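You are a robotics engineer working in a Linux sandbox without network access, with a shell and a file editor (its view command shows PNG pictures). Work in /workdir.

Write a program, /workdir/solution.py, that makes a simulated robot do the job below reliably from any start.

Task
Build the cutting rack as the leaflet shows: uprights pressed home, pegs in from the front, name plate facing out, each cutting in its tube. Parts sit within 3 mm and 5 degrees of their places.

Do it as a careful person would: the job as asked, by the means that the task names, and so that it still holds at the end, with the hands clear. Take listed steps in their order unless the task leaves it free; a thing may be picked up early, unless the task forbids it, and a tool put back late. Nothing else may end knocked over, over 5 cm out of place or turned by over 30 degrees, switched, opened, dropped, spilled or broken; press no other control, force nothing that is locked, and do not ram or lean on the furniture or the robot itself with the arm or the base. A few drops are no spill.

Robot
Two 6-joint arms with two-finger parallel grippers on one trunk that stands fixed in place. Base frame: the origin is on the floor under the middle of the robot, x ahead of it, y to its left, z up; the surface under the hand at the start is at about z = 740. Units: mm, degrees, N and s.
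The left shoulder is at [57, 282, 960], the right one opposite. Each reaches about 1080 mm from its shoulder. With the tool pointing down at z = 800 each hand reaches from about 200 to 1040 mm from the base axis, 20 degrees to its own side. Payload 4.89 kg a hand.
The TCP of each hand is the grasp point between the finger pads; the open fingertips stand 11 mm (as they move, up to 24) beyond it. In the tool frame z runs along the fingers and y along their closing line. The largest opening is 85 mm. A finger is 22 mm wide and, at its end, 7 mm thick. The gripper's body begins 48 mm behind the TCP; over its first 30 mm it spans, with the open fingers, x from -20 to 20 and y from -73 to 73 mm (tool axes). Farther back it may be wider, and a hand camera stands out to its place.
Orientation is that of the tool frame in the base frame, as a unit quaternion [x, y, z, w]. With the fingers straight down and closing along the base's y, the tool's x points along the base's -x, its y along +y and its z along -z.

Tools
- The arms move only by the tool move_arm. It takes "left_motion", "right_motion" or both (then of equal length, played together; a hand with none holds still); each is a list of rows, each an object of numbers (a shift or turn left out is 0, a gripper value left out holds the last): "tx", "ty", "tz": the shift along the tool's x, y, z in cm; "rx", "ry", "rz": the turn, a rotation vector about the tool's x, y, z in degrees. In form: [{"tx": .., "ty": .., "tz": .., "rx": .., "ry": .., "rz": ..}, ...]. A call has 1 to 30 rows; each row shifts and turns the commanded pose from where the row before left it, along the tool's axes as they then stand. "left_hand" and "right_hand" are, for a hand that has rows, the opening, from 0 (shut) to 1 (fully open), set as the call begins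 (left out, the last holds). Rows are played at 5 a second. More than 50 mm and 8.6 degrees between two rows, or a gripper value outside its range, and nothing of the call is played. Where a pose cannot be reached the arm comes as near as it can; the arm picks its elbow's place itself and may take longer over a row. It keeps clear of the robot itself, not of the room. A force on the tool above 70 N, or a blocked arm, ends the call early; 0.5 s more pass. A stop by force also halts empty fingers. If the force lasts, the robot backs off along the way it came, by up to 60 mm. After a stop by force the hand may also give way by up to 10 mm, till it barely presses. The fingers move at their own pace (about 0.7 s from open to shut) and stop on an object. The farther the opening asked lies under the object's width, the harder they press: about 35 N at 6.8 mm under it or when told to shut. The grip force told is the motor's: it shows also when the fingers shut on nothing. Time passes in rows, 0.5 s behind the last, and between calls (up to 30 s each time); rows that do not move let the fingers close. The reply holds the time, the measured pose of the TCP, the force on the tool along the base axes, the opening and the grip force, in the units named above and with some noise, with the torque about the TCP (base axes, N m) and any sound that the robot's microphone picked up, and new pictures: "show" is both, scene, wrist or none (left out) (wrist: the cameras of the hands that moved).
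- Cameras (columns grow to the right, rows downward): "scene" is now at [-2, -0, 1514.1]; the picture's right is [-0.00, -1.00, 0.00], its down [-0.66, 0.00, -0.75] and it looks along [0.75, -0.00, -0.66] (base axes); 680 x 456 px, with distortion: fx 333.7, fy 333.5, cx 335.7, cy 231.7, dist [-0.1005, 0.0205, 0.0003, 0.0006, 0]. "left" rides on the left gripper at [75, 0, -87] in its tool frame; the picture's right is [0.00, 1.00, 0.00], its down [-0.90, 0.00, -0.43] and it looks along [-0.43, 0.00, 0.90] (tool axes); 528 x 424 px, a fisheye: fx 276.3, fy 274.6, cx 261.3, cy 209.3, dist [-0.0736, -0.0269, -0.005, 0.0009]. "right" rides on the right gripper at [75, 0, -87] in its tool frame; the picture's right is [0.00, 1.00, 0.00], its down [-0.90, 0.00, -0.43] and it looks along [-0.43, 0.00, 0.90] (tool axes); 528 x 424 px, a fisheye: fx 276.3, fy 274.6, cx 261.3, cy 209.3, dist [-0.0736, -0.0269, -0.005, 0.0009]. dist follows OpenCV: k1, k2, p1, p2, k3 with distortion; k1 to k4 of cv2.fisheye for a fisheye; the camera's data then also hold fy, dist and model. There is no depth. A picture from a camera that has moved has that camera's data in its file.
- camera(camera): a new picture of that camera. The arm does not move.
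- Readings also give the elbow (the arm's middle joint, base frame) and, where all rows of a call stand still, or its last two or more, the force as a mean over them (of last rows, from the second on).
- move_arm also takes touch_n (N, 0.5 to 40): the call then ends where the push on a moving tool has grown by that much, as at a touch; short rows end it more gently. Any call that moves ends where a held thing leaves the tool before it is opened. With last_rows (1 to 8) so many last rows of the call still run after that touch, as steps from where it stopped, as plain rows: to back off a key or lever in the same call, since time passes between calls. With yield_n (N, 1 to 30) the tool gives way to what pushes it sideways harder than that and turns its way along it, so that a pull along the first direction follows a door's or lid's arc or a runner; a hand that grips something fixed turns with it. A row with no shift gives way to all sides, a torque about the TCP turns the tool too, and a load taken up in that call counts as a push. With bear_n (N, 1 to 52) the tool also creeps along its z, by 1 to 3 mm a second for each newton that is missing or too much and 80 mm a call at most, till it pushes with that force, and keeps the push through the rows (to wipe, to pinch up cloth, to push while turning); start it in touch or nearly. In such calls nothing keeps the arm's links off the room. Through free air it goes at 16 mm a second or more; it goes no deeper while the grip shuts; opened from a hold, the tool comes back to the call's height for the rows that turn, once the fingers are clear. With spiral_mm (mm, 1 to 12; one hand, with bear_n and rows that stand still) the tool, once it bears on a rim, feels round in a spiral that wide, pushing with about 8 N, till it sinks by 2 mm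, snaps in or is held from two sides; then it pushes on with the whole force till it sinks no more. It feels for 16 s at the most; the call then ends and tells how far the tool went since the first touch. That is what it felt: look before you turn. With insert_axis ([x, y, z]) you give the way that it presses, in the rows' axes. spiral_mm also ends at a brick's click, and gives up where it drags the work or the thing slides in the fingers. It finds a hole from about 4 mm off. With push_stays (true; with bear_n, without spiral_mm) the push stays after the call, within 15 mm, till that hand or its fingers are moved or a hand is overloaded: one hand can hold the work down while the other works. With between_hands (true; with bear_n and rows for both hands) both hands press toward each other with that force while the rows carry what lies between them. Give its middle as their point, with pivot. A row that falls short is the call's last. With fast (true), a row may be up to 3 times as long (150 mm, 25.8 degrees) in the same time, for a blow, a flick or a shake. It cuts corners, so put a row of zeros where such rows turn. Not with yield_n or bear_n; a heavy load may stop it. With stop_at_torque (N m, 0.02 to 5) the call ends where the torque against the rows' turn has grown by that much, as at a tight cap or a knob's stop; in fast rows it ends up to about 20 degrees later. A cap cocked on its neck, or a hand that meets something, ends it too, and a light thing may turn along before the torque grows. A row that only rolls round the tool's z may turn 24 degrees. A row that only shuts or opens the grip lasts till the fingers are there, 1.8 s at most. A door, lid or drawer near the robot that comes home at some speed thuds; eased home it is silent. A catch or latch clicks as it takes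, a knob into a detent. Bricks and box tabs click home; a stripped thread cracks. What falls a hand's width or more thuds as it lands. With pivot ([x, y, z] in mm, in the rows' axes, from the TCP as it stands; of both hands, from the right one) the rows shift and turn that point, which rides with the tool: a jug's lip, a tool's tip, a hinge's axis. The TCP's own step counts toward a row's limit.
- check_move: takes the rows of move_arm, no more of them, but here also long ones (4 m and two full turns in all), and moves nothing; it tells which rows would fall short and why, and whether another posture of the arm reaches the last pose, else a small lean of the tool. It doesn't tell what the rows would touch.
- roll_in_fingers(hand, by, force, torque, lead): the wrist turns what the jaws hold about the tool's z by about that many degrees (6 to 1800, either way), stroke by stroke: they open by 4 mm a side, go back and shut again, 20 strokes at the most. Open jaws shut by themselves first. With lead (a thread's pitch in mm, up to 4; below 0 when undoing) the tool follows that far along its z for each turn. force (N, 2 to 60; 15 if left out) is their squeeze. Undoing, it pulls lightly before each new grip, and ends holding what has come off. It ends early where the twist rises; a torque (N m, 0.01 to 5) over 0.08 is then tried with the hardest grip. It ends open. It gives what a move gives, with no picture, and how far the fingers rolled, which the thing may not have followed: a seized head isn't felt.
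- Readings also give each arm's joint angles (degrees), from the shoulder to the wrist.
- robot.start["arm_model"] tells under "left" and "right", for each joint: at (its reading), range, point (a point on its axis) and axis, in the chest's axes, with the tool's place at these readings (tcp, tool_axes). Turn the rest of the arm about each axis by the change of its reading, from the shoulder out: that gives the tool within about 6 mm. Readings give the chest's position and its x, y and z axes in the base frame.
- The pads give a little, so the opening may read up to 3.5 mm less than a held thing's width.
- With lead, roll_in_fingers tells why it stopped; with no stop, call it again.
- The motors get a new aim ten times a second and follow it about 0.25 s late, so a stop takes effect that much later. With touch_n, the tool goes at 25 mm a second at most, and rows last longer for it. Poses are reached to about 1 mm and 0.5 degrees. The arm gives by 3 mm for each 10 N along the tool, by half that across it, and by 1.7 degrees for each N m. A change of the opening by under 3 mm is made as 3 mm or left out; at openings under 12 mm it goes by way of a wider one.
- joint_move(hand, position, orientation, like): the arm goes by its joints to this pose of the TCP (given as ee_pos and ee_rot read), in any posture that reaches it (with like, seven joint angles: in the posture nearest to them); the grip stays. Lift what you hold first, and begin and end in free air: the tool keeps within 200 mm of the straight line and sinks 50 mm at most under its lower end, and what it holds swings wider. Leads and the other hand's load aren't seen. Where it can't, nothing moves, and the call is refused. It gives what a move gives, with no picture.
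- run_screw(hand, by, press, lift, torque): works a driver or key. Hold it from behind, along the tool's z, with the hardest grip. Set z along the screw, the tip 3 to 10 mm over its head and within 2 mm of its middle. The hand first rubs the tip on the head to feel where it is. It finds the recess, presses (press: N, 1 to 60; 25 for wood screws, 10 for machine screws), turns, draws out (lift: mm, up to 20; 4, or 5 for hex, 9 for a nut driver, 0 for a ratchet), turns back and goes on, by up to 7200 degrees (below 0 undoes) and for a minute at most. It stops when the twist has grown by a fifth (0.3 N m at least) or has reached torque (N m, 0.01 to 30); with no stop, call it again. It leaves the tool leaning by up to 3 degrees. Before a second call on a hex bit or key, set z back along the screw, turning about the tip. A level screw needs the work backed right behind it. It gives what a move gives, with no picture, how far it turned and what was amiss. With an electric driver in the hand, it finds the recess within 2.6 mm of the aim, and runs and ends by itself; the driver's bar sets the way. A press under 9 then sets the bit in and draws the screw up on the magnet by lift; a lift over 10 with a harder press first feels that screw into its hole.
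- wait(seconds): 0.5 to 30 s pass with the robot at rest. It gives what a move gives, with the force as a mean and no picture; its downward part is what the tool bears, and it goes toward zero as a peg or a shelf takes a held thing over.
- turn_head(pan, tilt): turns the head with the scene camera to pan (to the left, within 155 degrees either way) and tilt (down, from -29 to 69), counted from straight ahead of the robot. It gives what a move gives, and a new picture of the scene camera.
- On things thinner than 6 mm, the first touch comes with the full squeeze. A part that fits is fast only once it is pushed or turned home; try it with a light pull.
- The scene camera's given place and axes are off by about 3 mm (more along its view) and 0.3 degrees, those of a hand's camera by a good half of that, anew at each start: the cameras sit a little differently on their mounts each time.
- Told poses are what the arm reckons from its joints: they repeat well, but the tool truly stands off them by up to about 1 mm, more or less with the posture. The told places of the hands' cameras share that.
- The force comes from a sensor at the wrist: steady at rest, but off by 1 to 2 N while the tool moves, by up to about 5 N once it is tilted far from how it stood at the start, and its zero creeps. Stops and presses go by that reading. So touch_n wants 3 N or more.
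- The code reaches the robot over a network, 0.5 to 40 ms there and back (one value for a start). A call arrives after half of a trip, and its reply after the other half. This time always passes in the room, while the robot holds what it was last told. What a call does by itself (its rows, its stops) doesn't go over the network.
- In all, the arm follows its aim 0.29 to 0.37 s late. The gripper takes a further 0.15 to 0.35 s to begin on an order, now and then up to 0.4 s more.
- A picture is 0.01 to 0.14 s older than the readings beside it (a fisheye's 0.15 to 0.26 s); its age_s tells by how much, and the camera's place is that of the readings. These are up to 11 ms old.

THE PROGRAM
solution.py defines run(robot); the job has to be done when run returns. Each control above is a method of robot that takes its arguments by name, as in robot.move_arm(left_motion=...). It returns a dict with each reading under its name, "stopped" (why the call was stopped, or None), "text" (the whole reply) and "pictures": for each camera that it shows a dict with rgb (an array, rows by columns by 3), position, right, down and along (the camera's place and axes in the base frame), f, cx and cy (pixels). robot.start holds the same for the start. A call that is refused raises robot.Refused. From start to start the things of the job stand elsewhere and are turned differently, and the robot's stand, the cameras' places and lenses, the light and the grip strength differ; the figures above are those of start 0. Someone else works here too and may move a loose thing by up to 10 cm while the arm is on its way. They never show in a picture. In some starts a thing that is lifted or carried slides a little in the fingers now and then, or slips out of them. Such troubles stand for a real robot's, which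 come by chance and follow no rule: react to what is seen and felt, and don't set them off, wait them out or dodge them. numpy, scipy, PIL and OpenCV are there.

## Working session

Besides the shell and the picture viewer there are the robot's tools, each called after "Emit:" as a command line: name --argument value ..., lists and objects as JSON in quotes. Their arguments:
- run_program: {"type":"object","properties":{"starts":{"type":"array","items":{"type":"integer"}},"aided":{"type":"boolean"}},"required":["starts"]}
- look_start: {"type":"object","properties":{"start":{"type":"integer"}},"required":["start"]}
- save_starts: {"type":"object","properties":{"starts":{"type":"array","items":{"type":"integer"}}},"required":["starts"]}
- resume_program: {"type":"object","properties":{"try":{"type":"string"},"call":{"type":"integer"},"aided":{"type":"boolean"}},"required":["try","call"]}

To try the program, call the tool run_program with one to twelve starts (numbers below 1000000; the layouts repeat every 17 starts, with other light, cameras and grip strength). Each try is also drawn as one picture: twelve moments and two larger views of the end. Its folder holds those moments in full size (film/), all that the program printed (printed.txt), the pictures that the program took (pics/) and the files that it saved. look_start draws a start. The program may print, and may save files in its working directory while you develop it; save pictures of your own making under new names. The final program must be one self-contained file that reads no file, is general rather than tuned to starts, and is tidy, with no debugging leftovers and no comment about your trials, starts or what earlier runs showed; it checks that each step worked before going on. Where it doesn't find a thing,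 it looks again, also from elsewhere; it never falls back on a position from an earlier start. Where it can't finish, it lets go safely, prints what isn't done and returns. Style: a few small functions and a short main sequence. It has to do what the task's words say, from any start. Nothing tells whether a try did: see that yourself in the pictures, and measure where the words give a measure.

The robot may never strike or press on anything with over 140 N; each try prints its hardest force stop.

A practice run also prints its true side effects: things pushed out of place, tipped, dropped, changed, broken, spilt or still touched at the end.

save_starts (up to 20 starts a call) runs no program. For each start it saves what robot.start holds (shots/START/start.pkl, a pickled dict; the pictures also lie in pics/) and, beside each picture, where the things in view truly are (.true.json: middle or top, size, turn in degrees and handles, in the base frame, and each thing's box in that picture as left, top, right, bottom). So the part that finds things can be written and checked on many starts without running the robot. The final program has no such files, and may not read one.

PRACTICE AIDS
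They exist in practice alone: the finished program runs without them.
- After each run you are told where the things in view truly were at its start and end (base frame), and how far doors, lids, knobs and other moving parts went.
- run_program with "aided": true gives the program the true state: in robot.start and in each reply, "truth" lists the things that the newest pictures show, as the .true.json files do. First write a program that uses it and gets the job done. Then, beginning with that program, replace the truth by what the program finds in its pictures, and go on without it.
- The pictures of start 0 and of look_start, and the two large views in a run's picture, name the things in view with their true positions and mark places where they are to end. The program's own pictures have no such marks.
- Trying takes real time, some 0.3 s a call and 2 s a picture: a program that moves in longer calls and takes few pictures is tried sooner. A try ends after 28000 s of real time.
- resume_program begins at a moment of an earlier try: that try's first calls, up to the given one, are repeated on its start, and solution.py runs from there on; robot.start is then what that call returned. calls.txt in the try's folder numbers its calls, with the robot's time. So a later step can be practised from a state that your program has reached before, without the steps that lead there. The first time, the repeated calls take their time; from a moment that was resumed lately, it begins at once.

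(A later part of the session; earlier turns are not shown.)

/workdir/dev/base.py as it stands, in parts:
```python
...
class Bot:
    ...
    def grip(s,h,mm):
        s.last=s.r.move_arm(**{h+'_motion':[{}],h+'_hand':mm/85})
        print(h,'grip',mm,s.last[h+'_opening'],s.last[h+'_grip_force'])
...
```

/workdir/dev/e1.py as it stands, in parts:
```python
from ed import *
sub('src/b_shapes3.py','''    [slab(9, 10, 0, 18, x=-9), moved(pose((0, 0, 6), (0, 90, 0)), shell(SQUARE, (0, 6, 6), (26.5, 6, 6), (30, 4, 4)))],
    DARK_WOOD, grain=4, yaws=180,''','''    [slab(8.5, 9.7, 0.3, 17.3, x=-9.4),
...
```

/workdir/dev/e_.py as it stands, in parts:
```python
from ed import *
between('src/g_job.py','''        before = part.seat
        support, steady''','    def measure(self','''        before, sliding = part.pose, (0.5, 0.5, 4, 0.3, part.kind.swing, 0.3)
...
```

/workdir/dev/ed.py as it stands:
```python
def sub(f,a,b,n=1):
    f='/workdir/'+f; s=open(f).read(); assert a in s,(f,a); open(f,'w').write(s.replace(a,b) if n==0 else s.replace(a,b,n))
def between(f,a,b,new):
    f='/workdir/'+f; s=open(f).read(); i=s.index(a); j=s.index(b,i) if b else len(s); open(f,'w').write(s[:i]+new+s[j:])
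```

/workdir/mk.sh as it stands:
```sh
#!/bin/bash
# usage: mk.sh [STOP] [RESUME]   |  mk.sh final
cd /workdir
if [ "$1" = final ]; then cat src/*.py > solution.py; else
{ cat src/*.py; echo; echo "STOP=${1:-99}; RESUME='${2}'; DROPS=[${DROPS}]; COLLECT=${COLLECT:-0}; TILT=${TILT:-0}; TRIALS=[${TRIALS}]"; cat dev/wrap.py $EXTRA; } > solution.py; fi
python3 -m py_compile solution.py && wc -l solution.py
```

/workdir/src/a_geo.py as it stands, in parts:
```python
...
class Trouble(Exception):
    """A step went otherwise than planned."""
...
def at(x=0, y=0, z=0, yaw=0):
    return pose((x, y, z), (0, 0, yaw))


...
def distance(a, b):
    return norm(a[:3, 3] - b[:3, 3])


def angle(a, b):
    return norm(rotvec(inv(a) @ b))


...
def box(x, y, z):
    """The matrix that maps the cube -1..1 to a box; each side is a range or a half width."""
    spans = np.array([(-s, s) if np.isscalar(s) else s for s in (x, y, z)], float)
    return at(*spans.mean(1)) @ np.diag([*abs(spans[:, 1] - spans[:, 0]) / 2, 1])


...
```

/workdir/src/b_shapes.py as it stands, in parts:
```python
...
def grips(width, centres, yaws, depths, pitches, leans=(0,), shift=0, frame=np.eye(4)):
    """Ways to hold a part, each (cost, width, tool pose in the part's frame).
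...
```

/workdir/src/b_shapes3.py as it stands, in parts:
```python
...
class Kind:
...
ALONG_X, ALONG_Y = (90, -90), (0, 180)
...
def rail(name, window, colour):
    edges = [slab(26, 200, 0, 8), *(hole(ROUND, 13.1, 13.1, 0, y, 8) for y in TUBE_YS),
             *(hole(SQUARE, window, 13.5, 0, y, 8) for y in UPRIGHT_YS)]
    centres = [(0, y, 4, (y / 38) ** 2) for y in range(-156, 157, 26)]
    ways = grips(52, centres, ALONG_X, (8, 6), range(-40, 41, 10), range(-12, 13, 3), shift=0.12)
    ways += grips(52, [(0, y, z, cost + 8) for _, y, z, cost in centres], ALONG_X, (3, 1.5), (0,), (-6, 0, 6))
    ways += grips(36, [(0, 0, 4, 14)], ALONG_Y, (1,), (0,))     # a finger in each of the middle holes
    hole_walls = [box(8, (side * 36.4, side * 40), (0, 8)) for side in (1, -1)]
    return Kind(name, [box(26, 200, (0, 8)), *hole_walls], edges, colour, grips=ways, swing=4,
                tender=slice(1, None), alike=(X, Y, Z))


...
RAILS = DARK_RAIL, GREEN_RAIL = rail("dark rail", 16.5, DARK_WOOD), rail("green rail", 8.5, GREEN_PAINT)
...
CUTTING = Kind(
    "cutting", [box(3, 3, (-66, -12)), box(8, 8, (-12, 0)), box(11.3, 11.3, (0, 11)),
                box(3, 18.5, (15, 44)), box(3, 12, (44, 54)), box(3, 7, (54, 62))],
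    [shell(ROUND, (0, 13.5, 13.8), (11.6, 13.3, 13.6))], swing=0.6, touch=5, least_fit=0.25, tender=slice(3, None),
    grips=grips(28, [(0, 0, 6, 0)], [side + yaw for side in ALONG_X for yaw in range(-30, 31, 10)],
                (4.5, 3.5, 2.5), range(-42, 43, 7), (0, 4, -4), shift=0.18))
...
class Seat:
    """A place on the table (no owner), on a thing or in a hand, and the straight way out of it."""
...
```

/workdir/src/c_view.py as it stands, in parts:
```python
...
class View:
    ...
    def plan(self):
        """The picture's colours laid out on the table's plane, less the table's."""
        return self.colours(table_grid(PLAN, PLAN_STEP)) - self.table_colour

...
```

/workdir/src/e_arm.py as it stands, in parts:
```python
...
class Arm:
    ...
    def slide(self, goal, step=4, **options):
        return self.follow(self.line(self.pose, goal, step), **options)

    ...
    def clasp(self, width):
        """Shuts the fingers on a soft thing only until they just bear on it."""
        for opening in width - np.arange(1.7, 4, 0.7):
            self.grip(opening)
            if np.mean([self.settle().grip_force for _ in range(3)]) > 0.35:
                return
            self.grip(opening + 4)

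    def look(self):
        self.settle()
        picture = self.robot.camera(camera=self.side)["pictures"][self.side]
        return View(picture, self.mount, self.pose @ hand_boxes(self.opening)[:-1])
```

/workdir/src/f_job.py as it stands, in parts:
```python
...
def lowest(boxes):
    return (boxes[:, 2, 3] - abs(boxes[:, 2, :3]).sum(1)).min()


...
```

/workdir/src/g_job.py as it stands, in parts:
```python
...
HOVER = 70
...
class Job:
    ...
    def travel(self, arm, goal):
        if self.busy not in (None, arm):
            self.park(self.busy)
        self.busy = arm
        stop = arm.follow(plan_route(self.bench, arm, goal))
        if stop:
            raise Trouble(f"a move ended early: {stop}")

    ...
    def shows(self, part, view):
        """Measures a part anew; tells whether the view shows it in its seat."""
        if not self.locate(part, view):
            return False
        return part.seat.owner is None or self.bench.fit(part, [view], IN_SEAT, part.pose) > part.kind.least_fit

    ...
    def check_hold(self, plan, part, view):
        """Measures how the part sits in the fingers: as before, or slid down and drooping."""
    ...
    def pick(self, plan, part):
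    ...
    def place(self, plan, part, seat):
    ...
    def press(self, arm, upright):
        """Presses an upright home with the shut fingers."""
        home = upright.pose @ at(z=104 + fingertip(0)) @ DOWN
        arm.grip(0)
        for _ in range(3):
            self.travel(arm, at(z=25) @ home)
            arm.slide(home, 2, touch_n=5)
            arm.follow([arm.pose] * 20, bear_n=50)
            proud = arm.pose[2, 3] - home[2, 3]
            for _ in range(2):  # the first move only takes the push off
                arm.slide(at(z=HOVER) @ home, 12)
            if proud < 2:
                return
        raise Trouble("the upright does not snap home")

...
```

```bash
cd /workdir && cat dev/wrap.py dev/exp3.py ev.sh ev2.sh dev/ed.py; ls runs | tail -20; df -h . | tail -1
```

```text
# ======================= DEV HARNESS =======================
import pickle as _pk, io as _io, time as _time, traceback as _tb, os as _os, sys as _sys
_KINDS={k.name:k for k in globals().values() if isinstance(k,Kind)}
_S=dict(n=0,clock=0,fit=0,log=None,job=None,t0=_time.time())
np.set_printoptions(precision=1,suppress=True,linewidth=200)
def _log(*a):
    if _S['log']: _S['log'].write(f"[{_S['n']}|{_S['clock']:.0f}] "+' '.join(map(str,a))+'\n'); _S['log'].flush()
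def _p(T): return ' '.join(f'{v:.1f}' for v in T[:3,3])+' / '+' '.join(f'{v:.2f}' for v in rotvec(T))
class _Robot:
    def __init__(s,r): s._r=r; s.start=r.start; s.Refused=r.Refused
    def __getattr__(s,name):
        f=getattr(s._r,name)
        def call(**kw):
            rep=f(**kw); _S['n']+=1; _S['clock']=rep.get('clock',_S['clock']); _S['rep']=rep if 'clock' in rep else _S.get('rep')
            if rep.get('truth'): _S['truth']=rep['truth']
            if (rep.get('stopped') and 'as much as was asked' not in rep['stopped']) or 'sound' in rep['text'] or 'heard' in rep['text']: _log('  !!',(rep.get('stopped') or '')[:150],'|',[l for l in rep['text'].split('\n') if 'sound' in l or 'heard' in l])
            _S['text']=rep['text']
            return rep
        return call
class _Pk(_pk.Pickler):
    def persistent_id(s,o):
        if isinstance(o,Kind): return ('kind',o.name)
        if isinstance(o,_Robot): return ('robot',)
        if isinstance(o,type) and globals().get(o.__name__) is o and o.__module__==Kind.__module__: return ('class',o.__name__)
class _Un(_pk.Unpickler):
    def persistent_load(s,i): return _KINDS[i[1]] if i[0]=='kind' else globals()[i[1]] if i[0]=='class' else _S.get('robot')
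def _view_state(v): return dict(lens={**v.lens,'rgb':cv2.imencode('.png',v.lens['rgb'])[1]},pose=v.pose,hands=v.hands)
def _wrap(cls,name,before=None,after=None):
    if not hasattr(cls,name): return
    f=getattr(cls,name)
    def g(*a,**k):
        c=before(*a,**k) if before else None
        try: r=f(*a,**k)
        except Trouble as e:
            if not getattr(e,'seen',0): _log('TROUBLE in',name,':',e); e.seen=1
            raise
        if after: after(r,c,*a,**k)
        return r
    setattr(cls,name,g)
def _after_follow(r,c,s,path,**o):
    rep=_S['rep']; h=s.side
    if h+'_hand' in o: _log(f"  {h[0]} grip {o[h+'_hand']*85:.1f} ->",s.opening,rep[h+'_grip_force'],'F',rep[h+'_ft_force'],r or '')
    elif o or r or distance(s.pose,path[-1])>4: _log(f'  {h[0]} move',*(f'{k}={v}' for k,v in o.items()),'err',s.pose[:3,3]-path[-1][:3,3],f'{rotvec(s.pose@inv(path[-1]))[2]:.2f}yaw F',rep[h+'_ft_force'],'T%.2f'%rep[h+'_torque'][2],s.opening,(r or '')[:18])
def _after_look(v,c,s,*a):
    v.id=_S['n']; _pk.dump(_view_state(v),open(f'v{v.id}.pkl','wb'))
def _before_fit(b,t,views,spread,frame=None,**k):
    if not _S.get('searching'):
        with open(f"f{_S['fit']}.pkl",'wb') as f: _Pk(f).dump((b,t,[getattr(v,'id',0) for v in views],spread,frame))
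    return t.pose
def _after_fit(r,c,b,t,views,spread,frame=None,**k):
    if _S.get('searching'): return
    F=at(*c[:3,3]) if frame is None else frame; d=inv(F)@t.pose@inv(c)@F
    _log(f"  fit{_S['fit']} v{getattr(views[0],'id',0)} {t.kind.name}{' HELD' if isinstance(t.seat.owner,Arm) else ''} sup {float(r):.2f} d {_p(d)}"+(f'  at {t.pose[0,3]:.1f} {t.pose[1,3]:.1f} {yaw_of(t.pose):.2f}' if t.seat.owner is None else '')); _S['fit']+=1
def _before_search(b,t,views,*a,**k):
    with open(f"s{_S['n']}_{b.things.index(t)}.pkl",'wb') as f: _Pk(f).dump((b,t,[getattr(v,'id',0) for v in views],a,k))
    _S['searching']=1
def _after_search(r,c,b,t,*a,**k):
    _S['searching']=0; _log('  search',t.kind.name,r,_p(t.pose))
def _plan_txt(p,part):
    T=part.pose@p.tool; return f'{p.arm.side} cost {p.cost:.1f} w {p.width} o {p.opening} at {p.tool[:3,3]} z {np.round(T[:3,2],2).tolist()} yaw {yaw_of(T@DOWN):.0f} spare {float(p.arm.spare(T)):.0f}'
_wrap(Arm,'follow',after=_after_follow); _wrap(Arm,'look',after=_after_look); _wrap(Job,'head_view',after=_after_look)
_wrap(Bench,'fit',_before_fit,_after_fit); _wrap(Bench,'search',_before_search,_after_search)
def _before_trace(b,t,views,last):
    with open(f"t{_S['n']}.pkl",'wb') as f: _Pk(f).dump((b,t,[v.id for v in views],last))
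    _S['searching']=1
def _after_trace(r,c,b,t,*a):
    _S['searching']=0; _log('  TRACE',t.kind.name,r,apply(t.pose,t.kind.middle),'up',np.round(t.pose[2,:3],2).tolist())
_wrap(Bench,'trace',_before_trace,_after_trace)
_wrap(Job,'pick',lambda j,p,part,*a:_log('PICK',part.kind.name,part.plant or '',part.pose[:3,3],_plan_txt(p,part)))
_wrap(Job,'place',lambda j,p,part,seat,*a:_log('PLACE',part.kind.name,seat.pose[:3,3]))
_wrap(Job,'calibrate',after=lambda r,c,j,arm,*a:_log('MOUNT',arm.side,_p(arm.mount)))
for _n in ('travel','locate','check_hold','press','survey','next_move','find'): _wrap(Job,_n)
_wrap(Job,'recover',lambda j,p,part,*a:_log('RECOVER',part.kind.name),lambda r,c,j,p,part,*a:_log('RECOVERED',part.seat.owner and part.seat.owner.kind.name,_p(part.pose)))
_wrap(Arm,'feel_in',after=lambda r,c,a:_log('SPIRAL',[l for l in _S['text'].split(chr(10)) if 'first touch' in l],(_S['rep']['stopped'] or '')[28:90]))
_install=Job.install
def _inst(j,kind,*a,**k):
    i=_S.get('i',0); _S['i']=i+1
    if RESUME and i<_S['skip']: return j.done[i]
    with open(f'ck{i}.pkl','wb') as f: _Pk(f).dump((j,_S['n']))
    _log(f"=== STEP {i} {kind.name} (resume call {_S['n']}) real {_time.time()-_S['t0']:.0f}")
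    if i>=STOP: raise KeyboardInterrupt
    return _install(j,kind,*a,**k)
Job.install=_inst
_run=run
def run(robot):
    _S['log']=open('log.txt','w'); r=_S['robot']=_Robot(robot); _S['t0']=_time.time()
    if RESUME:
        j,_S['n']=_Un(open(RESUME,'rb')).load(); _S['skip']=len(j.done)
        Job.__init__=lambda s,robot: s.__dict__.update(j.__dict__); Job.survey=lambda s:None
    try: _run(r)
    except KeyboardInterrupt: pass
    except Exception: _log(_tb.format_exc()); print(_tb.format_exc().split(chr(10))[-2])
    _log('END real',round(_time.time()-_S['t0']))
# ---- injected drops
_travel=Job.travel
def _travel_drop(j,arm,goal):
    load=[t for t in j.bench.things if t.seat.owner is arm]; step=_S.get('i',0)-1
    if not load or step not in DROPS or step in _S.setdefault('dropped',set()): return _travel(j,arm,goal)
    _S['dropped'].add(step); part=load[0]; path=plan_route(j.bench,arm,goal)
    rng=np.random.default_rng(int(abs(j.base.pose[:2,3]).sum()*1000)+step)
    k=int(rng.integers(0,max(1,len(path)-2))); w=arm.opening
    if TILT:
        k=int(len(path)*rng.uniform(.3,.7)); arm.follow(path[:k]); up=at(z=max(0,TABLE+(70 if part.kind is UPRIGHT else 0)-lowest(part.boxes)))@arm.pose
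        if part.kind is UPRIGHT: up=pose((*(j.base.pose@at(-10,arm.sign*100))[:2,3],up[2,3]),rotvec(up))
        else: up=pose((*(j.base.pose@at(-100,-150))[:2,3],TABLE+70),rotvec(up))
        _travel(j,arm,turn((rng.uniform(-25,25),rng.choice([-20,20]),0),up[:3,3])@up); path=[arm.pose]*9; k=0
    if k: arm.follow(path[:k])
    arm.follow(path[k:k+3],**{arm.side+'_hand':min(1,(w+9)/85)}); arm.grip(max(0,w-8))
    _log('INJECTED DROP',part.kind.name,k,len(path),_p(part.pose))
    if COLLECT:
        c=part.pose[:3,3]; j.bench.things.remove(part); arm.grip(85)
        vs=[j.look_at(c+np.array((dx,dy,0))) for dx,dy in ((0,0),(0,130),(110,0),(0,-130),(-110,0))]
        with open(f'drop{step}.pkl','wb') as f: _Pk(f).dump((j,part.kind,part.pose,[v.id for v in vs],_S['n']))
        raise _Skip
    raise Trouble('a move ended early: injected drop')
Job.travel=_travel_drop
class _Skip(Exception): pass
_inst2=Job.install
def _inst3(j,kind,*a,**k):
    try: return _inst2(j,kind,*a,**k)
    except _Skip: return None
    except Trouble as e:
        if not DROPS or _S['i']-1 not in (0,4,5): raise
        print('step failed:',e); j.bench.things=[t for t in j.bench.things if t.kind is not kind or t in j.done or distance(t.pose,_S.get('first',{}).get(t,t.pose))<5]
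Job.install=_inst3
_wrap(Job,'survey',after=lambda r,c,j:_S.update(first={t:t.pose for t in j.bench.things}))

for _k in RAILS[:1]: _k.grips=[(0,w,t) for c,w,t in _k.grips if w==36]
#!/bin/bash
# events of a run
for f in /workdir/runs/$1*/log.txt; do echo "## $(basename $(dirname $f)) steps $(grep -c '=== STEP' $f) $(tail -1 $f)"; grep 'TROUBLE\|RECOVER\|SPIRAL\|!! [a-z]\|thud\|Error' $f | grep -v 'it sank and' | cut -c1-${2:-140}; done
#!/bin/bash
# condensed story from step $2 on
for f in /workdir/runs/$1*/log.txt; do echo "## $(basename $(dirname $f)) $(tail -1 $f)"; sed -n "/=== STEP ${2:-0} /,\$p" $f | grep 'TROUBLE\|RECOVERED\|TRACE\|PICK\|PLACE\|INJECTED\|Error\|search' | sed -e 's/|[0-9]*\]//' -e 's/ o [0-9]* at \[[^]]*\]//' -e 's/ yaw -*[0-9]* spare.*//' -e 's/  */ /g' | grep -v 'RECOVERED None' | cut -c1-${3:-110}; done
def sub(f,a,b,n=1):
    f='/workdir/'+f; s=open(f).read(); assert a in s,(f,a); open(f,'w').write(s.replace(a,b) if n==0 else s.replace(a,b,n))
def between(f,a,b,new):
    f='/workdir/'+f; s=open(f).read(); i=s.index(a); j=s.index(b,i) if b else len(s); open(f,'w').write(s[:i]+new+s[j:])
036_start119
036_start121
036_start128
037_start111
037_start113
037_start114
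037_start116
038_start113
039_start113
039_start114
039_start116
040_start102
040_start103
040_start105
040_start106
040_start107
041_start103
041_start105
041_start107
041_start108
/dev/vda        252G  5.1G   77G   7% /
```

```bash
cd /workdir/dev && cat > e_c9a.py <<'EOF'
from ed import *
sub('src/b_shapes3.py','''    ways += grips(36, [(0, 0, 4, 14)], ALONG_Y, (1,), (0,))     # a finger in each of the middle holes
    hole_walls = [box(8, (side * 36.4, side * 40), (0, 8)) for side in (1, -1)]
    return Kind(name, [box(26, 200, (0, 8)), *hole_walls], edges, colour, grips=ways, swing=4,
                tender=slice(1, None), alike=(X, Y, Z))
''','''    ways += grips(26, [(0, 0, 4, 14)], ALONG_Y, (2.5, 1), (0,))     # a finger in each of the middle holes
    return Kind(name, [box(26, 200, (0, 8))], edges, colour, grips=ways, swing=4, alike=(X, Y, Z))
''')
sub('src/g_job.py','''        arm.grip(0)
        for _ in range(3):
            self.travel(arm, at(z=25) @ home)
            arm.slide(home, 2, touch_n=5)
''','''        self.travel(arm, at(z=25) @ home)
        arm.grip(0)
        for _ in range(3):
            arm.slide(home, 2, touch_n=5)
''')
EOF
python3 e_c9a.py; cd ..; cat > dev/exp3.py <<'EOF'

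for _k in RAILS[:1]: _k.grips=[(0,w,t) for c,w,t in _k.grips if w==26]
EOF
sed -n '/def press/,/def stopovers/p' src/g_job.py; EXTRA=dev/exp3.py TILT=1 DROPS=6 ./mk.sh 7
```

```text
    def press(self, arm, upright):
        """Presses an upright home with the shut fingers."""
        home = upright.pose @ at(z=104 + fingertip(0)) @ DOWN
        self.travel(arm, at(z=25) @ home)
        arm.grip(0)
        for _ in range(3):
            arm.slide(home, 2, touch_n=5)
            arm.follow([arm.pose] * 20, bear_n=50)
            proud = arm.pose[2, 3] - home[2, 3]
            for _ in range(2):  # the first move only takes the push off
                arm.slide(at(z=HOVER) @ home, 12)
            if proud < 2:
                return
        raise Trouble("the upright does not snap home")

    def stopovers(self, part):
1509 solution.py
```

```bash
cd /workdir/dev && cat > e_c9b.py <<'EOF'
from ed import *
between('src/g_job.py','    def pick(self, plan, part):','    def place(self','''    def pick(self, plan, part):
        arm, planned = plan.arm, part.pose

        def aim(height):
            if not self.shows(part, arm.look()) or distance(planned, part.pose) > 6 or angle(planned, part.pose) > 6:
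                raise Trouble(f"the {part.kind.name} is not where it was")
            arm.slide(at(z=height) @ part.pose @ plan.tool)

        def snag(what):
            part.snags += (plan.tool,)
            return Trouble(f"the {part.kind.name} {what}")

        self.travel(arm, at(z=HOVER) @ part.pose @ plan.tool)
        arm.grip(plan.opening)
        aim(HOVER)
        if arm.slide(part.pose @ plan.tool, touch_n=6):
            raise snag("has something in the fingers' way")
        aim(0)
        if part.kind is CUTTING:
            arm.clasp(plan.width)
        else:
            arm.grip(plan.width - 8)
        if not plan.holds:
            raise snag("is not between the fingers")
        held = inv(arm.pose) @ part.pose
        held[1, 3] = inv(plan.tool)[1, 3]
        origin, floor, part.seat = part.seat, lowest(part.boxes), Seat(arm, held)
        arm.slide(origin.exit @ arm.pose, touch_n=25)
        self.check_hold(plan, part, arm.look())
        if lowest(part.boxes) < floor + 2:
            arm.slide(inv(origin.exit) @ arm.pose, touch_n=4)
            part.seat = origin
            raise snag("does not come up with the hand")

''')
EOF
python3 e_c9b.py; cd ..; EXTRA=dev/exp3.py TILT=1 DROPS=6 ./mk.sh 7
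```

```text
1514 solution.py
```

Emit:
run_program --starts '[103,105,107,108]'

```text
start 103: the program ran to its end; ended at 553 s after 323 calls; force stops 0; side effects: rack rail dark on the floor; picture: runs/042_start103/film.png
truly, at the start (base frame, mm): rack base middle [811.0, 62.0, 756.0], turned -95.0 degrees; locking peg middle [744.0, 402.0, 749.0], turned 42.0 degrees; locking peg middle [656.0, 381.0, 749.0], turned -87.0 degrees; dark rail middle [705.0, 62.0, 756.0], turned -90.0 degrees; green rail middle [977.0, 16.0, 756.0], turned -94.0 degrees; rooting tube middle [654.0, 314.0, 808.0], turned -89.0 degrees; pothos cutting middle [751.0, -376.0, 812.0], turned -70.0 degrees; rooting tube middle [709.0, 315.0, 808.0], turned -89.0 degrees; inch plant cutting middle [947.0, 463.0, 812.0], turned -70.0 degrees; rooting tube middle [764.0, 316.0, 808.0], turned -89.0 degrees; coleus cutting middle [834.0, 422.0, 812.0], turned -70.0 degrees; rooting tube middle [663.0, -206.0, 808.0], turned -94.0 degrees; pothos cutting middle [863.0, -334.0, 812.0], turned -70.0 degrees; rooting tube middle [718.0, -210.0, 808.0], turned -94.0 degrees; inch plant cutting middle [890.0, 442.0, 812.0], turned -70.0 degrees; rooting tube middle [773.0, -215.0, 808.0], turned -94.0 degrees
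truly, at the end (base frame, mm): rack base middle [811.0, 62.0, 756.0], turned -95.0 degrees; locking peg middle [744.0, 402.0, 749.0], turned 42.0 degrees; locking peg middle [656.0, 381.0, 749.0], turned -87.0 degrees; dark rail middle [176.0, -203.0, 4.0], turned 36.0 degrees; green rail middle [977.0, 16.0, 756.0], turned -94.0 degrees; rooting tube middle [654.0, 314.0, 808.0], turned -89.0 degrees; pothos cutting middle [751.0, -376.0, 812.0], turned -70.0 degrees; rooting tube middle [709.0, 315.0, 808.0], turned -89.0 degrees; inch plant cutting middle [947.0, 463.0, 812.0], turned -70.0 degrees; rooting tube middle [764.0, 316.0, 808.0], turned -89.0 degrees; coleus cutting middle [834.0, 422.0, 812.0], turned -70.0 degrees; rooting tube middle [663.0, -206.0, 808.0], turned -94.0 degrees; pothos cutting middle [863.0, -334.0, 812.0], turned -70.0 degrees; rooting tube middle [718.0, -210.0, 808.0], turned -94.0 degrees; inch plant cutting middle [890.0, 442.0, 812.0], turned -70.0 degrees; rooting tube middle [773.0, -214.0, 808.0], turned -94.0 degrees
The dark rail is not in the fingers; trying again
Giving up: the dark rail is lost. Not in place: 1 x dark rail, 1 x green rail, 2 x peg, 1 x name plate, 6 x tube, 6 x cutting

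start 105: the program ran to its end; ended at 886 s after 573 calls; force stops 0; side effects: none; picture: runs/042_start105/film.png
truly, at the start (base frame, mm): rack base middle [770.0, 10.0, 756.0], turned -93.0 degrees; locking peg middle [605.0, 325.0, 749.0], turned 62.0 degrees; locking peg middle [602.0, 419.0, 749.0], turned -72.0 degrees; dark rail middle [659.0, 10.0, 756.0], turned -89.0 degrees; green rail middle [929.0, -6.0, 756.0], turned -96.0 degrees; rooting tube middle [681.0, 267.0, 808.0], turned -91.0 degrees; pothos cutting middle [820.0, -364.0, 812.0], turned -111.0 degrees; rooting tube middle [736.0, 267.0, 808.0], turned -91.0 degrees; inch plant cutting middle [841.0, 370.0, 812.0], turned -118.0 degrees; rooting tube middle [791.0, 266.0, 808.0], turned -91.0 degrees; coleus cutting middle [735.0, 426.0, 812.0], turned -118.0 degrees; rooting tube middle [616.0, -263.0, 808.0], turned -86.0 degrees; pothos cutting middle [933.0, -406.0, 812.0], turned -111.0 degrees; rooting tube middle [671.0, -259.0, 808.0], turned -86.0 degrees; inch plant cutting middle [788.0, 398.0, 812.0], turned -118.0 degrees; rooting tube middle [726.0, -256.0, 808.0], turned -86.0 degrees
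truly, at the end (base frame, mm): rack base middle [770.0, 10.0, 756.0], turned -93.0 degrees; locking peg middle [781.0, 185.0, 851.0], turned -93.0 degrees; locking peg middle [764.0, -165.0, 851.0], turned -93.0 degrees; dark rail middle [775.0, 9.0, 793.0], turned -93.0 degrees; green rail middle [775.0, 10.0, 838.0], turned -93.0 degrees; rooting tube middle [681.0, 267.0, 808.0], turned -91.0 degrees; pothos cutting middle [820.0, -364.0, 812.0], turned -111.0 degrees; rooting tube middle [736.0, 267.0, 808.0], turned -91.0 degrees; inch plant cutting middle [841.0, 370.0, 812.0], turned -118.0 degrees; rooting tube middle [791.0, 266.0, 808.0], turned -91.0 degrees; coleus cutting middle [735.0, 426.0, 812.0], turned -118.0 degrees; rooting tube middle [616.0, -263.0, 808.0], turned -86.0 degrees; pothos cutting middle [933.0, -406.0, 812.0], turned -111.0 degrees; rooting tube middle [671.0, -259.0, 808.0], turned -86.0 degrees; inch plant cutting middle [788.0, 398.0, 812.0], turned -118.0 degrees; rooting tube middle [726.0, -256.0, 808.0], turned -86.0 degrees
A move ended early: injected drop; trying again
Giving up: the name plate is lost. Not in place: 1 x name plate, 6 x tube, 6 x cutting

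start 107: the program ran to its end; ended at 500 s after 363 calls; force stops 0; side effects: none; picture: runs/042_start107/film.png
truly, at the start (base frame, mm): rack base middle [771.0, 163.0, 756.0], turned -92.0 degrees; locking peg middle [621.0, 490.0, 749.0], turned -91.0 degrees; locking peg middle [597.0, 560.0, 749.0], turned -66.0 degrees; dark rail middle [672.0, 149.0, 756.0], turned -91.0 degrees; green rail middle [880.0, 150.0, 756.0], turned -90.0 degrees; rooting tube middle [615.0, 415.0, 808.0], turned -89.0 degrees; pothos cutting middle [789.0, -209.0, 812.0], turned -90.0 degrees; rooting tube middle [670.0, 416.0, 808.0], turned -89.0 degrees; inch plant cutting middle [818.0, 515.0, 812.0], turned -102.0 degrees; rooting tube middle [725.0, 418.0, 808.0], turned -89.0 degrees; coleus cutting middle [701.0, 541.0, 812.0], turned -102.0 degrees; rooting tube middle [617.0, -118.0, 808.0], turned -86.0 degrees; pothos cutting middle [909.0, -210.0, 812.0], turned -90.0 degrees; rooting tube middle [672.0, -114.0, 808.0], turned -86.0 degrees; inch plant cutting middle [760.0, 528.0, 812.0], turned -102.0 degrees; rooting tube middle [727.0, -110.0, 808.0], turned -86.0 degrees
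truly, at the end (base frame, mm): rack base middle [771.0, 163.0, 756.0], turned -92.0 degrees; locking peg middle [781.0, 338.0, 851.0], turned -92.0 degrees; locking peg middle [767.0, -13.0, 851.0], turned -92.0 degrees; dark rail middle [777.0, 162.0, 793.0], turned -92.0 degrees; green rail middle [776.0, 162.0, 838.0], turned -92.0 degrees; rooting tube middle [615.0, 415.0, 808.0], turned -89.0 degrees; pothos cutting middle [789.0, -209.0, 812.0], turned -90.0 degrees; rooting tube middle [670.0, 416.0, 808.0], turned -89.0 degrees; inch plant cutting middle [818.0, 515.0, 812.0], turned -102.0 degrees; rooting tube middle [725.0, 418.0, 808.0], turned -89.0 degrees; coleus cutting middle [701.0, 541.0, 812.0], turned -102.0 degrees; rooting tube middle [617.0, -118.0, 808.0], turned -86.0 degrees; pothos cutting middle [909.0, -210.0, 812.0], turned -90.0 degrees; rooting tube middle [672.0, -114.0, 808.0], turned -86.0 degrees; inch plant cutting middle [760.0, 528.0, 812.0], turned -102.0 degrees; rooting tube middle [727.0, -110.0, 808.0], turned -86.0 degrees
A move ended early: injected drop; trying again

start 108: the program ran to its end; ended at 511 s after 359 calls; force stops 0; side effects: none; picture: runs/042_start108/film.png
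truly, at the start (base frame, mm): rack base middle [875.0, 95.0, 756.0], turned -91.0 degrees; locking peg middle [697.0, 421.0, 749.0], turned -114.0 degrees; locking peg middle [745.0, 538.0, 749.0], turned -99.0 degrees; dark rail middle [739.0, 102.0, 756.0], turned -100.0 degrees; green rail middle [991.0, 91.0, 756.0], turned -89.0 degrees; rooting tube middle [798.0, 380.0, 808.0], turned -93.0 degrees; pothos cutting middle [794.0, -255.0, 812.0], turned -102.0 degrees; rooting tube middle [853.0, 377.0, 808.0], turned -93.0 degrees; inch plant cutting middle [984.0, 476.0, 812.0], turned -111.0 degrees; rooting tube middle [908.0, 375.0, 808.0], turned -93.0 degrees; coleus cutting middle [872.0, 520.0, 812.0], turned -111.0 degrees; rooting tube middle [730.0, -165.0, 808.0], turned -90.0 degrees; pothos cutting middle [911.0, -281.0, 812.0], turned -102.0 degrees; rooting tube middle [785.0, -165.0, 808.0], turned -90.0 degrees; inch plant cutting middle [928.0, 498.0, 812.0], turned -111.0 degrees; rooting tube middle [840.0, -165.0, 808.0], turned -90.0 degrees
truly, at the end (base frame, mm): rack base middle [875.0, 95.0, 756.0], turned -91.0 degrees; locking peg middle [880.0, 270.0, 851.0], turned -91.0 degrees; locking peg middle [876.0, -79.0, 851.0], turned -91.0 degrees; dark rail middle [880.0, 96.0, 793.0], turned -90.0 degrees; green rail middle [881.0, 96.0, 838.0], turned -91.0 degrees; rooting tube middle [798.0, 380.0, 808.0], turned -93.0 degrees; pothos cutting middle [794.0, -255.0, 812.0], turned -102.0 degrees; rooting tube middle [853.0, 377.0, 808.0], turned -93.0 degrees; inch plant cutting middle [984.0, 476.0, 812.0], turned -111.0 degrees; rooting tube middle [908.0, 375.0, 808.0], turned -93.0 degrees; coleus cutting middle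 [872.0, 520.0, 812.0], turned -111.0 degrees; rooting tube middle [730.0, -165.0, 808.0], turned -90.0 degrees; pothos cutting middle [911.0, -281.0, 812.0], turned -102.0 degrees; rooting tube middle [785.0, -165.0, 808.0], turned -90.0 degrees; inch plant cutting middle [928.0, 498.0, 812.0], turned -111.0 degrees; rooting tube middle [840.0, -165.0, 808.0], turned -90.0 degrees
A move ended early: injected drop; trying again
```

```bash
cd /workdir && sed -n '/=== STEP 2 /,$p' runs/042_start103/log.txt | head -24 | cut -c1-170; ./ev2.sh 042 6 130 | head -50; cat runs/042_start103/printed.txt | head
```

```text
[112|196] === STEP 2 dark rail (resume call 112) real 163
[116|207]   fit46 v116 base sup 0.88 d -0.4 0.6 0.0 / 0.00 0.00 0.02  at 811.6 62.4 -5.14
[116|207] PICK dark rail  [705.5  62.  752. ] left cost 0.6 w 26 o 40 at [-0.   0.  25.5] z [0.0, -0.0, -1.0] yaw -0 spare 179
[118|210]   l grip 40.0 -> 40.0 0.1 F [-0.5, 0.2, 0.8] 
[120|211]   fit47 v120 dark rail sup 0.95 d 0.5 0.4 0.0 / 0.00 0.00 -0.06  at 706.0 62.4 -0.21
[122|217]   l move touch_n=6 err [-0.3  0.1  0.2] -0.02yaw F [-0.1, 0.8, 0.9] T0.00 40.0 
[124|218]   fit48 v124 dark rail sup 0.94 d 0.2 -0.3 0.0 / 0.00 0.00 -0.01  at 706.2 62.1 -0.22
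[126|220]   l grip 18.0 -> 25.6 22.4 F [-0.1, 0.4, 0.6] 
[127|223]   l move touch_n=25 err [ 0.6  0.1 -1.2] -0.00yaw F [-0.3, 1.0, -0.8] T-0.04 25.6 
[129|224]   fit49 v129 dark rail HELD sup 0.84 d 0.0 0.0 -0.0 / -0.06 0.04 -0.04
[129|224]   fit50 v129 dark rail HELD sup 0.95 d 0.5 0.2 -0.5 / -0.08 -0.09 0.02
[129|224]   fit51 v129 dark rail HELD sup 0.90 d 0.3 0.1 -0.2 / 0.00 -0.04 -0.01
[129|224] PLACE dark rail [816.5  62.  788.7]
[132|227]   fit52 v132 dark rail HELD sup 0.87 d -0.1 -0.1 0.1 / 0.01 0.00 -0.09
[132|227]   fit53 v132 dark rail HELD sup 0.87 d -0.3 -0.1 0.2 / 0.01 -0.07 -0.07
[132|227]   fit54 v132 dark rail HELD sup 0.86 d -0.1 -0.0 0.0 / -0.01 -0.03 -0.00
[132|227]   fit55 v132 base sup 0.69 d 1.0 -1.7 -0.0 / 0.00 0.00 0.04  at 812.6 60.7 -5.10
[133|228]   l move touch_n=12 err [ 0.4 -0.2  0.2] -0.39yaw F [0.7, 0.4, -0.9] T0.00 25.6 
[134|231]   !! stopped in row 11 (left hand): the held thing left the tool; the commanded pose is now the measured one | []
[134|231]   l move touch_n=12 err [-32.9   0.3  -0.4] 0.19yaw F [-1.1, 0.3, 0.1] T0.00 17.2 stopped in row 11 
[135|233]   !!  | ['heard: thud, thud']
[135|233]   l move touch_n=12 err [-0.2 -0.2  0.4] 0.07yaw F [0.5, 0.8, -0.4] T0.01 17.2 
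[136|234]   l move yield_n=1.5 touch_n=12 err [-0.1  0.1  0.5] 0.00yaw F [0.3, -0.4, 0.5] T0.01 17.2 
[138|236] TROUBLE in check_hold : the dark rail is not in the fingers
## 042_start103 [323|552] END real 427
## 042_start105 [573|886] END real 676
[370 PICK name plate [ 700.9 -432.7 752. ] right cost 3.3 w 80 z [0.17, -0.02, -0.98]
[384 PLACE name plate [737.2 11.5 764. ]
[388 INJECTED DROP name plate 0 9 679.3 -135.1 787.0 / 3.84 -19.54 -4.83
[388 TROUBLE in place : a move ended early: injected drop
[413 TRACE name plate False [ 0. 0. 15.] up [0.0, 0.0, 1.0]
[428 TRACE name plate False [ 0. 0. 15.] up [0.0, 0.0, 1.0]
[446 TRACE name plate False [ 0. 0. 15.] up [0.0, 0.0, 1.0]
[462 TRACE name plate False [ 0. 0. 15.] up [0.0, 0.0, 1.0]
[480 TRACE name plate False [ 0. 0. 15.] up [0.0, 0.0, 1.0]
[496 TRACE name plate False [ 0. 0. 15.] up [0.0, 0.0, 1.0]
[511 TRACE name plate False [ 0. 0. 15.] up [0.0, 0.0, 1.0]
[527 TRACE name plate False [ 0. 0. 15.] up [0.0, 0.0, 1.0]
[542 TRACE name plate False [ 0. 0. 15.] up [0.0, 0.0, 1.0]
[557 TRACE name plate False [ 0. 0. 15.] up [0.0, 0.0, 1.0]
[572 TRACE name plate False [ 0. 0. 15.] up [0.0, 0.0, 1.0]
[572 TROUBLE in recover : the name plate is lost
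## 042_start107 [363|500] END real 447
[341 PICK name plate [ 651.8 -252.4 752. ] left cost 3.7 w 80 z [0.17, -0.04, -0.98]
[354 PLACE name plate [739. 163.5 764. ]
[358 INJECTED DROP name plate 0 9 682.3 8.7 787.8 / -12.40 -20.91 -8.06
[358 TROUBLE in place : a move ended early: injected drop
[363 RECOVERED base 739.5 163.2 764.0 / 0.04 -0.01 -2.25
## 042_start108 [359|510] END real 431
[335 PICK name plate [ 701.5 -284.8 752. ] right cost 4.4 w 80 z [0.17, -0.02, -0.98]
[349 PLACE name plate [842.9 96.3 764. ]
[353 INJECTED DROP name plate 0 9 789.9 -43.0 788.7 / 24.05 -19.18 -5.25
[353 TROUBLE in place : a move ended early: injected drop
[359 RECOVERED base 842.9 95.7 764.0 / 0.03 0.01 -0.84
The dark rail is not in the fingers; trying again
Giving up: the dark rail is lost. Not in place: 1 x dark rail, 1 x green rail, 2 x peg, 1 x name plate, 6 x tube, 6 x cutting
```

View /workdir/runs/042_start105/film.png

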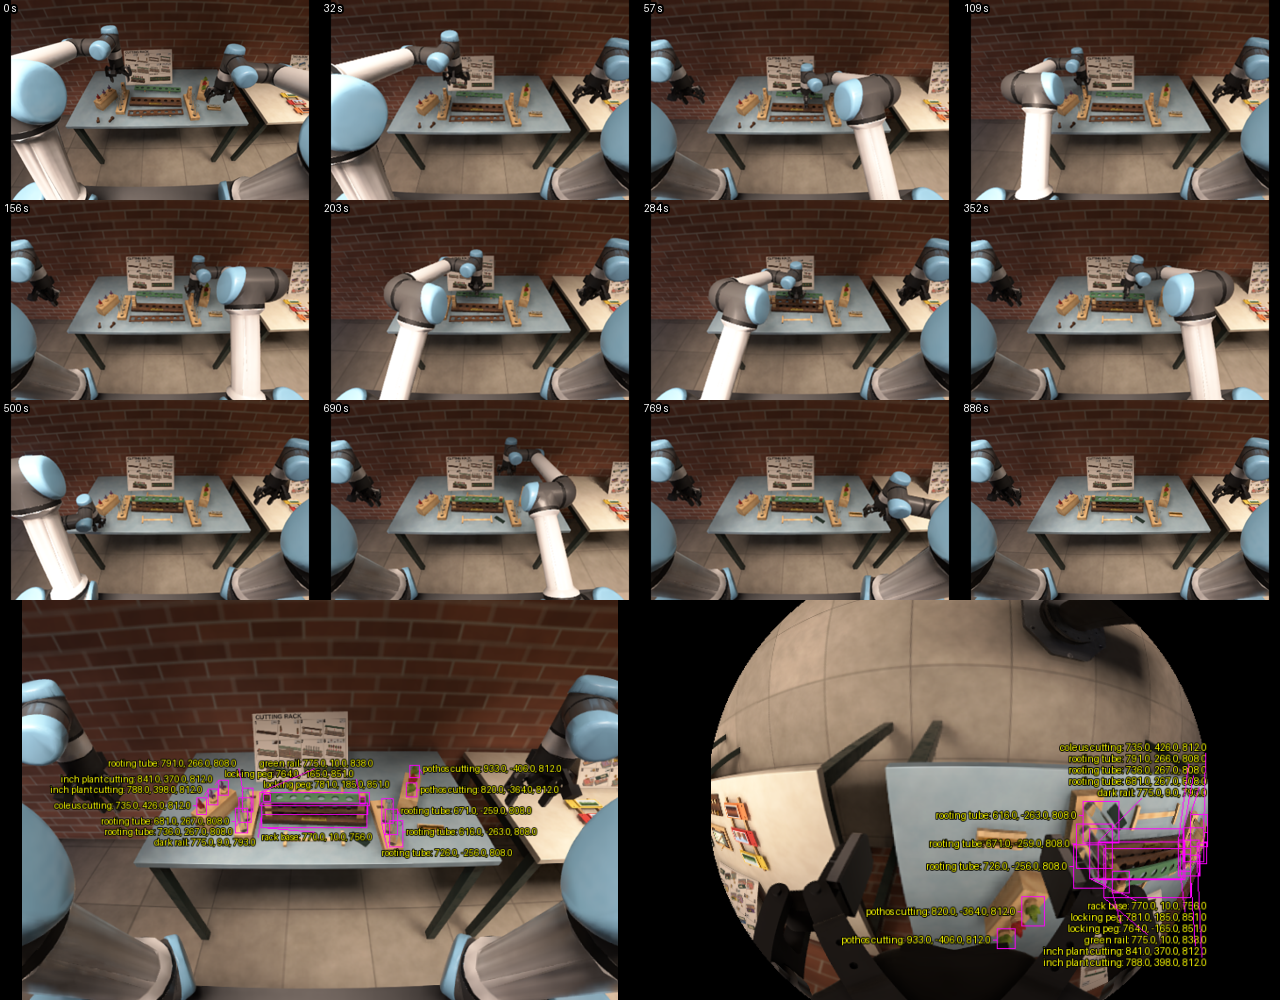

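```bash
cd /workdir && for s in 105 107 108; do grep -A7 'INJECTED' runs/042_start$s/log.txt | cut -c1-150; done; grep -h 'name plate sup' runs/03[2-6]*/log.txt | awk '{print $7}' | tr '\n' ' ' | head -c 1500; echo; cat dev/lib.py | head -60; cat dev/t33.py; cat dev/sf.py
```

```text
[388|567] INJECTED DROP name plate 0 9 679.3 -135.1 787.0 / 3.84 -19.54 -4.83
[388|567] TROUBLE in place : a move ended early: injected drop
[388|567] RECOVER name plate
[389|568]   r grip 85.0 -> 85.0 0.1 F [0.2, -0.2, 0.6] 
[394|581]   fit248 v394 base sup 0.85 d 0.5 -0.1 0.0 / 0.00 0.00 -0.05  at 770.2 9.9 -2.67
[394|581]   fit249 v394 base sup 0.83 d 0.0 0.0 0.0 / 0.00 0.00 -0.00  at 770.2 9.9 -2.67
[394|581]   fit250 v394 name plate sup 0.38 d -0.0 0.0 0.0 / 0.00 0.00 -0.00
[398|591]   fit251 v398 plate stand sup 0.85 d -0.5 0.1 0.0 / 0.00 0.00 -0.44  at 700.5 -432.0 -5.69
[358|492] INJECTED DROP name plate 0 9 682.3 8.7 787.8 / -12.40 -20.91 -8.06
[358|492] TROUBLE in place : a move ended early: injected drop
[358|492] RECOVER name plate
[359|494]   l grip 85.0 -> 85.1 0.0 F [-1.0, -0.8, 1.9] 
[363|500]   fit225 v363 base sup 0.87 d 0.6 -0.2 0.0 / 0.00 0.00 0.03  at 772.0 162.1 -2.19
[363|500]   fit226 v363 base sup 0.85 d 0.0 -0.0 0.0 / 0.00 0.00 0.00  at 772.0 162.1 -2.19
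[363|500]   fit227 v363 name plate sup 0.45 d -0.0 -0.1 -0.0 / 0.04 -0.01 -0.06
[363|500] RECOVERED base 739.5 163.2 764.0 / 0.04 -0.01 -2.25
[353|496] INJECTED DROP name plate 0 9 789.9 -43.0 788.7 / 24.05 -19.18 -5.25
[353|496] TROUBLE in place : a move ended early: injected drop
[353|496] RECOVER name plate
[354|497]   r grip 85.0 -> 85.1 0.1 F [0.6, -1.1, -0.6] 
[359|510]   fit235 v359 base sup 0.82 d -0.0 -0.5 0.0 / 0.00 0.00 -0.04  at 875.4 95.3 -0.82
[359|510]   fit236 v359 base sup 0.81 d -0.0 -0.0 0.0 / 0.00 0.00 0.00  at 875.4 95.3 -0.82
[359|510]   fit237 v359 name plate sup 0.42 d 0.0 -0.1 0.0 / 0.03 0.01 -0.02
[359|510] RECOVERED base 842.9 95.7 764.0 / 0.03 0.01 -0.84

import sys,glob,pickle,os
sys.path.insert(0,'/workdir/dev')
import view as V
from view import load,save,big,stack
SRC=''.join(open(f).read() for f in sorted(glob.glob(os.environ.get('SRCD','/workdir/src')+'/*.py')))
exec(compile(SRC,'src','exec'))
np.set_printoptions(precision=2,suppress=True,linewidth=170)
def toolpose(c,h):
    T=np.eye(4); T[:3,:3]=Rotation.from_quat(c['read'][h+'_ee_rot']).as_matrix(); T[:3,3]=c['read'][h+'_ee_pos']; return T
def overlay(view,edges,k=3,im=None,col=(0,255,255)):
    if im is None: im=cv2.resize(view.lens['rgb'],None,fx=k,fy=k,interpolation=cv2.INTER_CUBIC)
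    for p in view.project(edges[:,0]): cv2.circle(im,tuple(np.round((p+.5)*k-.5).astype(int)),1,col,-1)
    return im
def crop(im,view,P,k,w,h=None,flip=True):
    h=h or w; u,v=(view.project(np.array(P,float))*k).astype(int); im=np.pad(im,((1500,1500),(1500,1500),(0,0)))[v+1500-h:v+1500+h,u+1500-w:u+1500+w]
    return im[::-1,::-1] if flip else im
def fitdims(model,n,x0,sig,rs=(4,3,2,1.5,1.5)):
    """model(p,i)->view,edges(world),boxes; generic dimension fit"""
    x0=np.array(x0,float); sig=np.array(sig,float); x=np.zeros(len(x0))
    for reach in rs:
        A=[];m=[];s=[]
        for i in range(n):
            v,E,B=model(x0+x*sig,i); idx=np.concatenate([E,np.arange(len(E))[:,None,None]*np.ones((1,1,3))],1)
            sight=unit(v.eye-E[:,0]); f=np.einsum("nij,nj->ni",E[:,2:],sight); sm=(E[:,2]*E[:,3]).sum(1)>.9
            k=np.where(sm,f.prod(1)<0,f.max(1)>.15)&v.shows(E[:,0],grown(B,-1.5))
            if k.sum()==0: continue
            px=v.project(E[k,0]); al=unit(v.project(E[k,0]+.1*E[k,1])-px); ac=al[:,::-1]*(-1,1)
            off=np.linspace(-reach-1.5,reach+1.5,61); mi,st=nearest_edges(off,contrast_across(v,px,al,ac,off,.6),reach)
            J=[]
            for d in np.eye(len(x))*1e-4:
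                v2,E2,_=model(x0+(x+d)*sig,i)
                if len(E2)!=len(E): v2,E2,_=model(x0+(x-d)*sig,i); sg=-1
                else: sg=1
                J.append(sg*((v2.project(E2[k,0])-px)*ac).sum(1)*1e4)
            A.append(np.transpose(J)); m.append(mi); s.append(st)
        A=np.concatenate(A);m=np.concatenate(m);s=np.concatenate(s)
        for _ in range(6):
            w=s**2/(1+(m/(reach/3.5))**2)**2*3
            st=np.linalg.solve(A.T*w@A+np.eye(len(x)),A.T@(w*m)-x); x+=st; m=m-A@st
    print('support',np.mean((abs(m)<.8)&(s>.3)).round(2),len(m))
    return x0+x*sig
def lv(p):
    d=load(p); d['lens']['rgb']=cv2.imdecode(d['lens']['rgb'],1); v=View(d['lens'],np.eye(4),d['hands']); v.pose=d['pose']; return v
KINDS={k.name:k for k in list(globals().values()) if isinstance(k,Kind)}
KINDS['rest']=REST
class Un(pickle.Unpickler):
    def persistent_load(s,i): return KINDS[i[1]] if i[0]=='kind' else globals()[i[1]] if i[0]=='class' else None
def ul(p): return Un(open(p,'rb')).load()
def top(v,area,k=1.0,z=740):
    x,y=np.meshgrid(np.arange(area[1][0],area[0][0],-1/k),np.arange(area[1][1],area[0][1],-1/k),indexing='ij')
    return v.sample(v.project(np.dstack([x,y,0*x+z]))).clip(0,255).astype(np.uint8)
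DEBUG=[]
from lib import *
# candidates of a trace case
r,n=sys.argv[1].split('/'); d=glob.glob(f'/workdir/runs/{r}*')[0]; b,p,ids,T=ul(f'{d}/t{n}.pkl'); vs=[lv(f'{d}/v{i}.pkl') for i in ids]; kind=p.kind
if r=='040_start105': max(b.all(HOLDER),key=lambda t:t.pose[1,3]).pose=at(780.9,266.3,740,-.69)
others=[t for t in b.things if t is not p]; best=[]
for c in islice(tumbles(kind,vs,others,T),10):
    p.seat=Seat(None,c)
    for reach in (2.5,1,.5): s=b.fit(p,vs,reach*np.array((1,1,1,*np.degrees(1/kind.levers))),p.pose@at(*kind.middle),least_fit=0)
    print(apply(c,kind.middle).round(),c[2,:3].round(2),c[:3,np.argmin(kind.levers)].round(2),'-> %.2f'%s); best.append((s,p.pose))
p.pose=max(best,key=itemgetter(0))[1]; ims=[]; ev=[]
for v in vs:
    ims.append(crop(overlay(v,visible_edges(v,p.edges,grown(b.boxes(),-1.5)),1.5),v,apply(p.pose,kind.middle),1.5,150))
    e=v.evidence(PLATE_FACES if kind is PLATE else [kind.colour],others)[0]; c=v.cells(apply(p.pose,kind.middle)); e=np.pad(e,50)[c[0]:c[0]+100,c[1]:c[1]+100][::-1,::-1]
    ev.append(np.dstack([cv2.resize((e*127+128).astype(np.uint8),(300,300),interpolation=0)]*3))
save('/workdir/tmp/a.png',np.vstack([np.hstack(ims),np.hstack(ev)]))
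# show fits: sf.py run idx... ; crop around thing, raw | overlay
from lib import *
run=glob.glob(f'/workdir/runs/{sys.argv[1]}*')[0]; rows=[]; k=float(os.environ.get('K',3)); w=int(os.environ.get('W',260))
for i in sys.argv[2:]:
    b,t,ids,spread,frame=ul(f'{run}/f{i}.pkl'); v=lv(f'{run}/v{ids[0]}.pkl')
    t2=KINDS[t.kind.name]; sup=b.fit(t,[v],spread,frame)
    E=np.concatenate([x.edges for x in b.family(t)]); E=visible_edges(v,E,grown(b.boxes(),-1.5)); print(i,t.kind.name,len(E),round(float(sup),2))
    raw=cv2.resize(v.lens['rgb'],None,fx=k,fy=k,interpolation=cv2.INTER_CUBIC); P=E[:,0].mean(0) if len(E) else t.pose[:3,3]
    rows.append(stack([crop(raw,v,P,k,w),crop(overlay(v,E,k,raw.copy()),v,P,k,w)],int(os.environ.get('AX',0))))
save('/workdir/tmp/a.png',stack(rows,1-int(os.environ.get('AX',0))))
```

```bash
cd /workdir && export OMP_NUM_THREADS=1 OPENBLAS_NUM_THREADS=1; grep -h 'name plate sup' runs/03[0-9]*/log.txt | sed 's/.*sup //' | awk '{print $1}' | sort | uniq -c | tr '\n' ' ' | head -c 1500; echo; cd dev; python3 t33.py 042_start105/413
```

```text
      1 0.07       1 0.28       1 0.38       2 0.40       1 0.65       2 0.70       1 0.72       1 0.78       1 0.82       1 0.85       1 0.91       2 0.93       1 0.94       1 0.95       1 0.96       3 1.00 
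[ 651. -149.  774.] [ 0.55  0.81 -0.2 ] [-0.57  0.14  0.81] -> 0.62
[ 644. -157.  775.] [0.54 0.83 0.13] [-0.31  0.46  0.83] -> 0.58
[ 652. -150.  774.] [ 0.56 -0.7   0.44] [ 0.71  0.08 -0.7 ] -> 0.53
[ 653. -142.  766.] [0.61 0.4  0.68] [0.14 0.9  0.4 ] -> 0.47
[659.  21. 762.] [0.34 0.03 0.94] [-0.02  1.    0.03] -> 0.47
[ 656. -157.  760.] [ 0.59 -0.27  0.76] [ 0.75  0.61 -0.27] -> 0.49
[ 655. -141.  759.] [0.31 0.15 0.94] [0.36 0.92 0.15] -> 0.48
[ 645. -139.  772.] [0.74 0.56 0.38] [0.03 0.83 0.56] -> 0.48
[ 652. -155.  766.] [ 0.64 -0.51  0.58] [ 0.77  0.37 -0.51] -> 0.44
[ 643. -133.  785.] [0.59 0.65 0.48] [-0.15  0.74  0.65] -> 0.38
```

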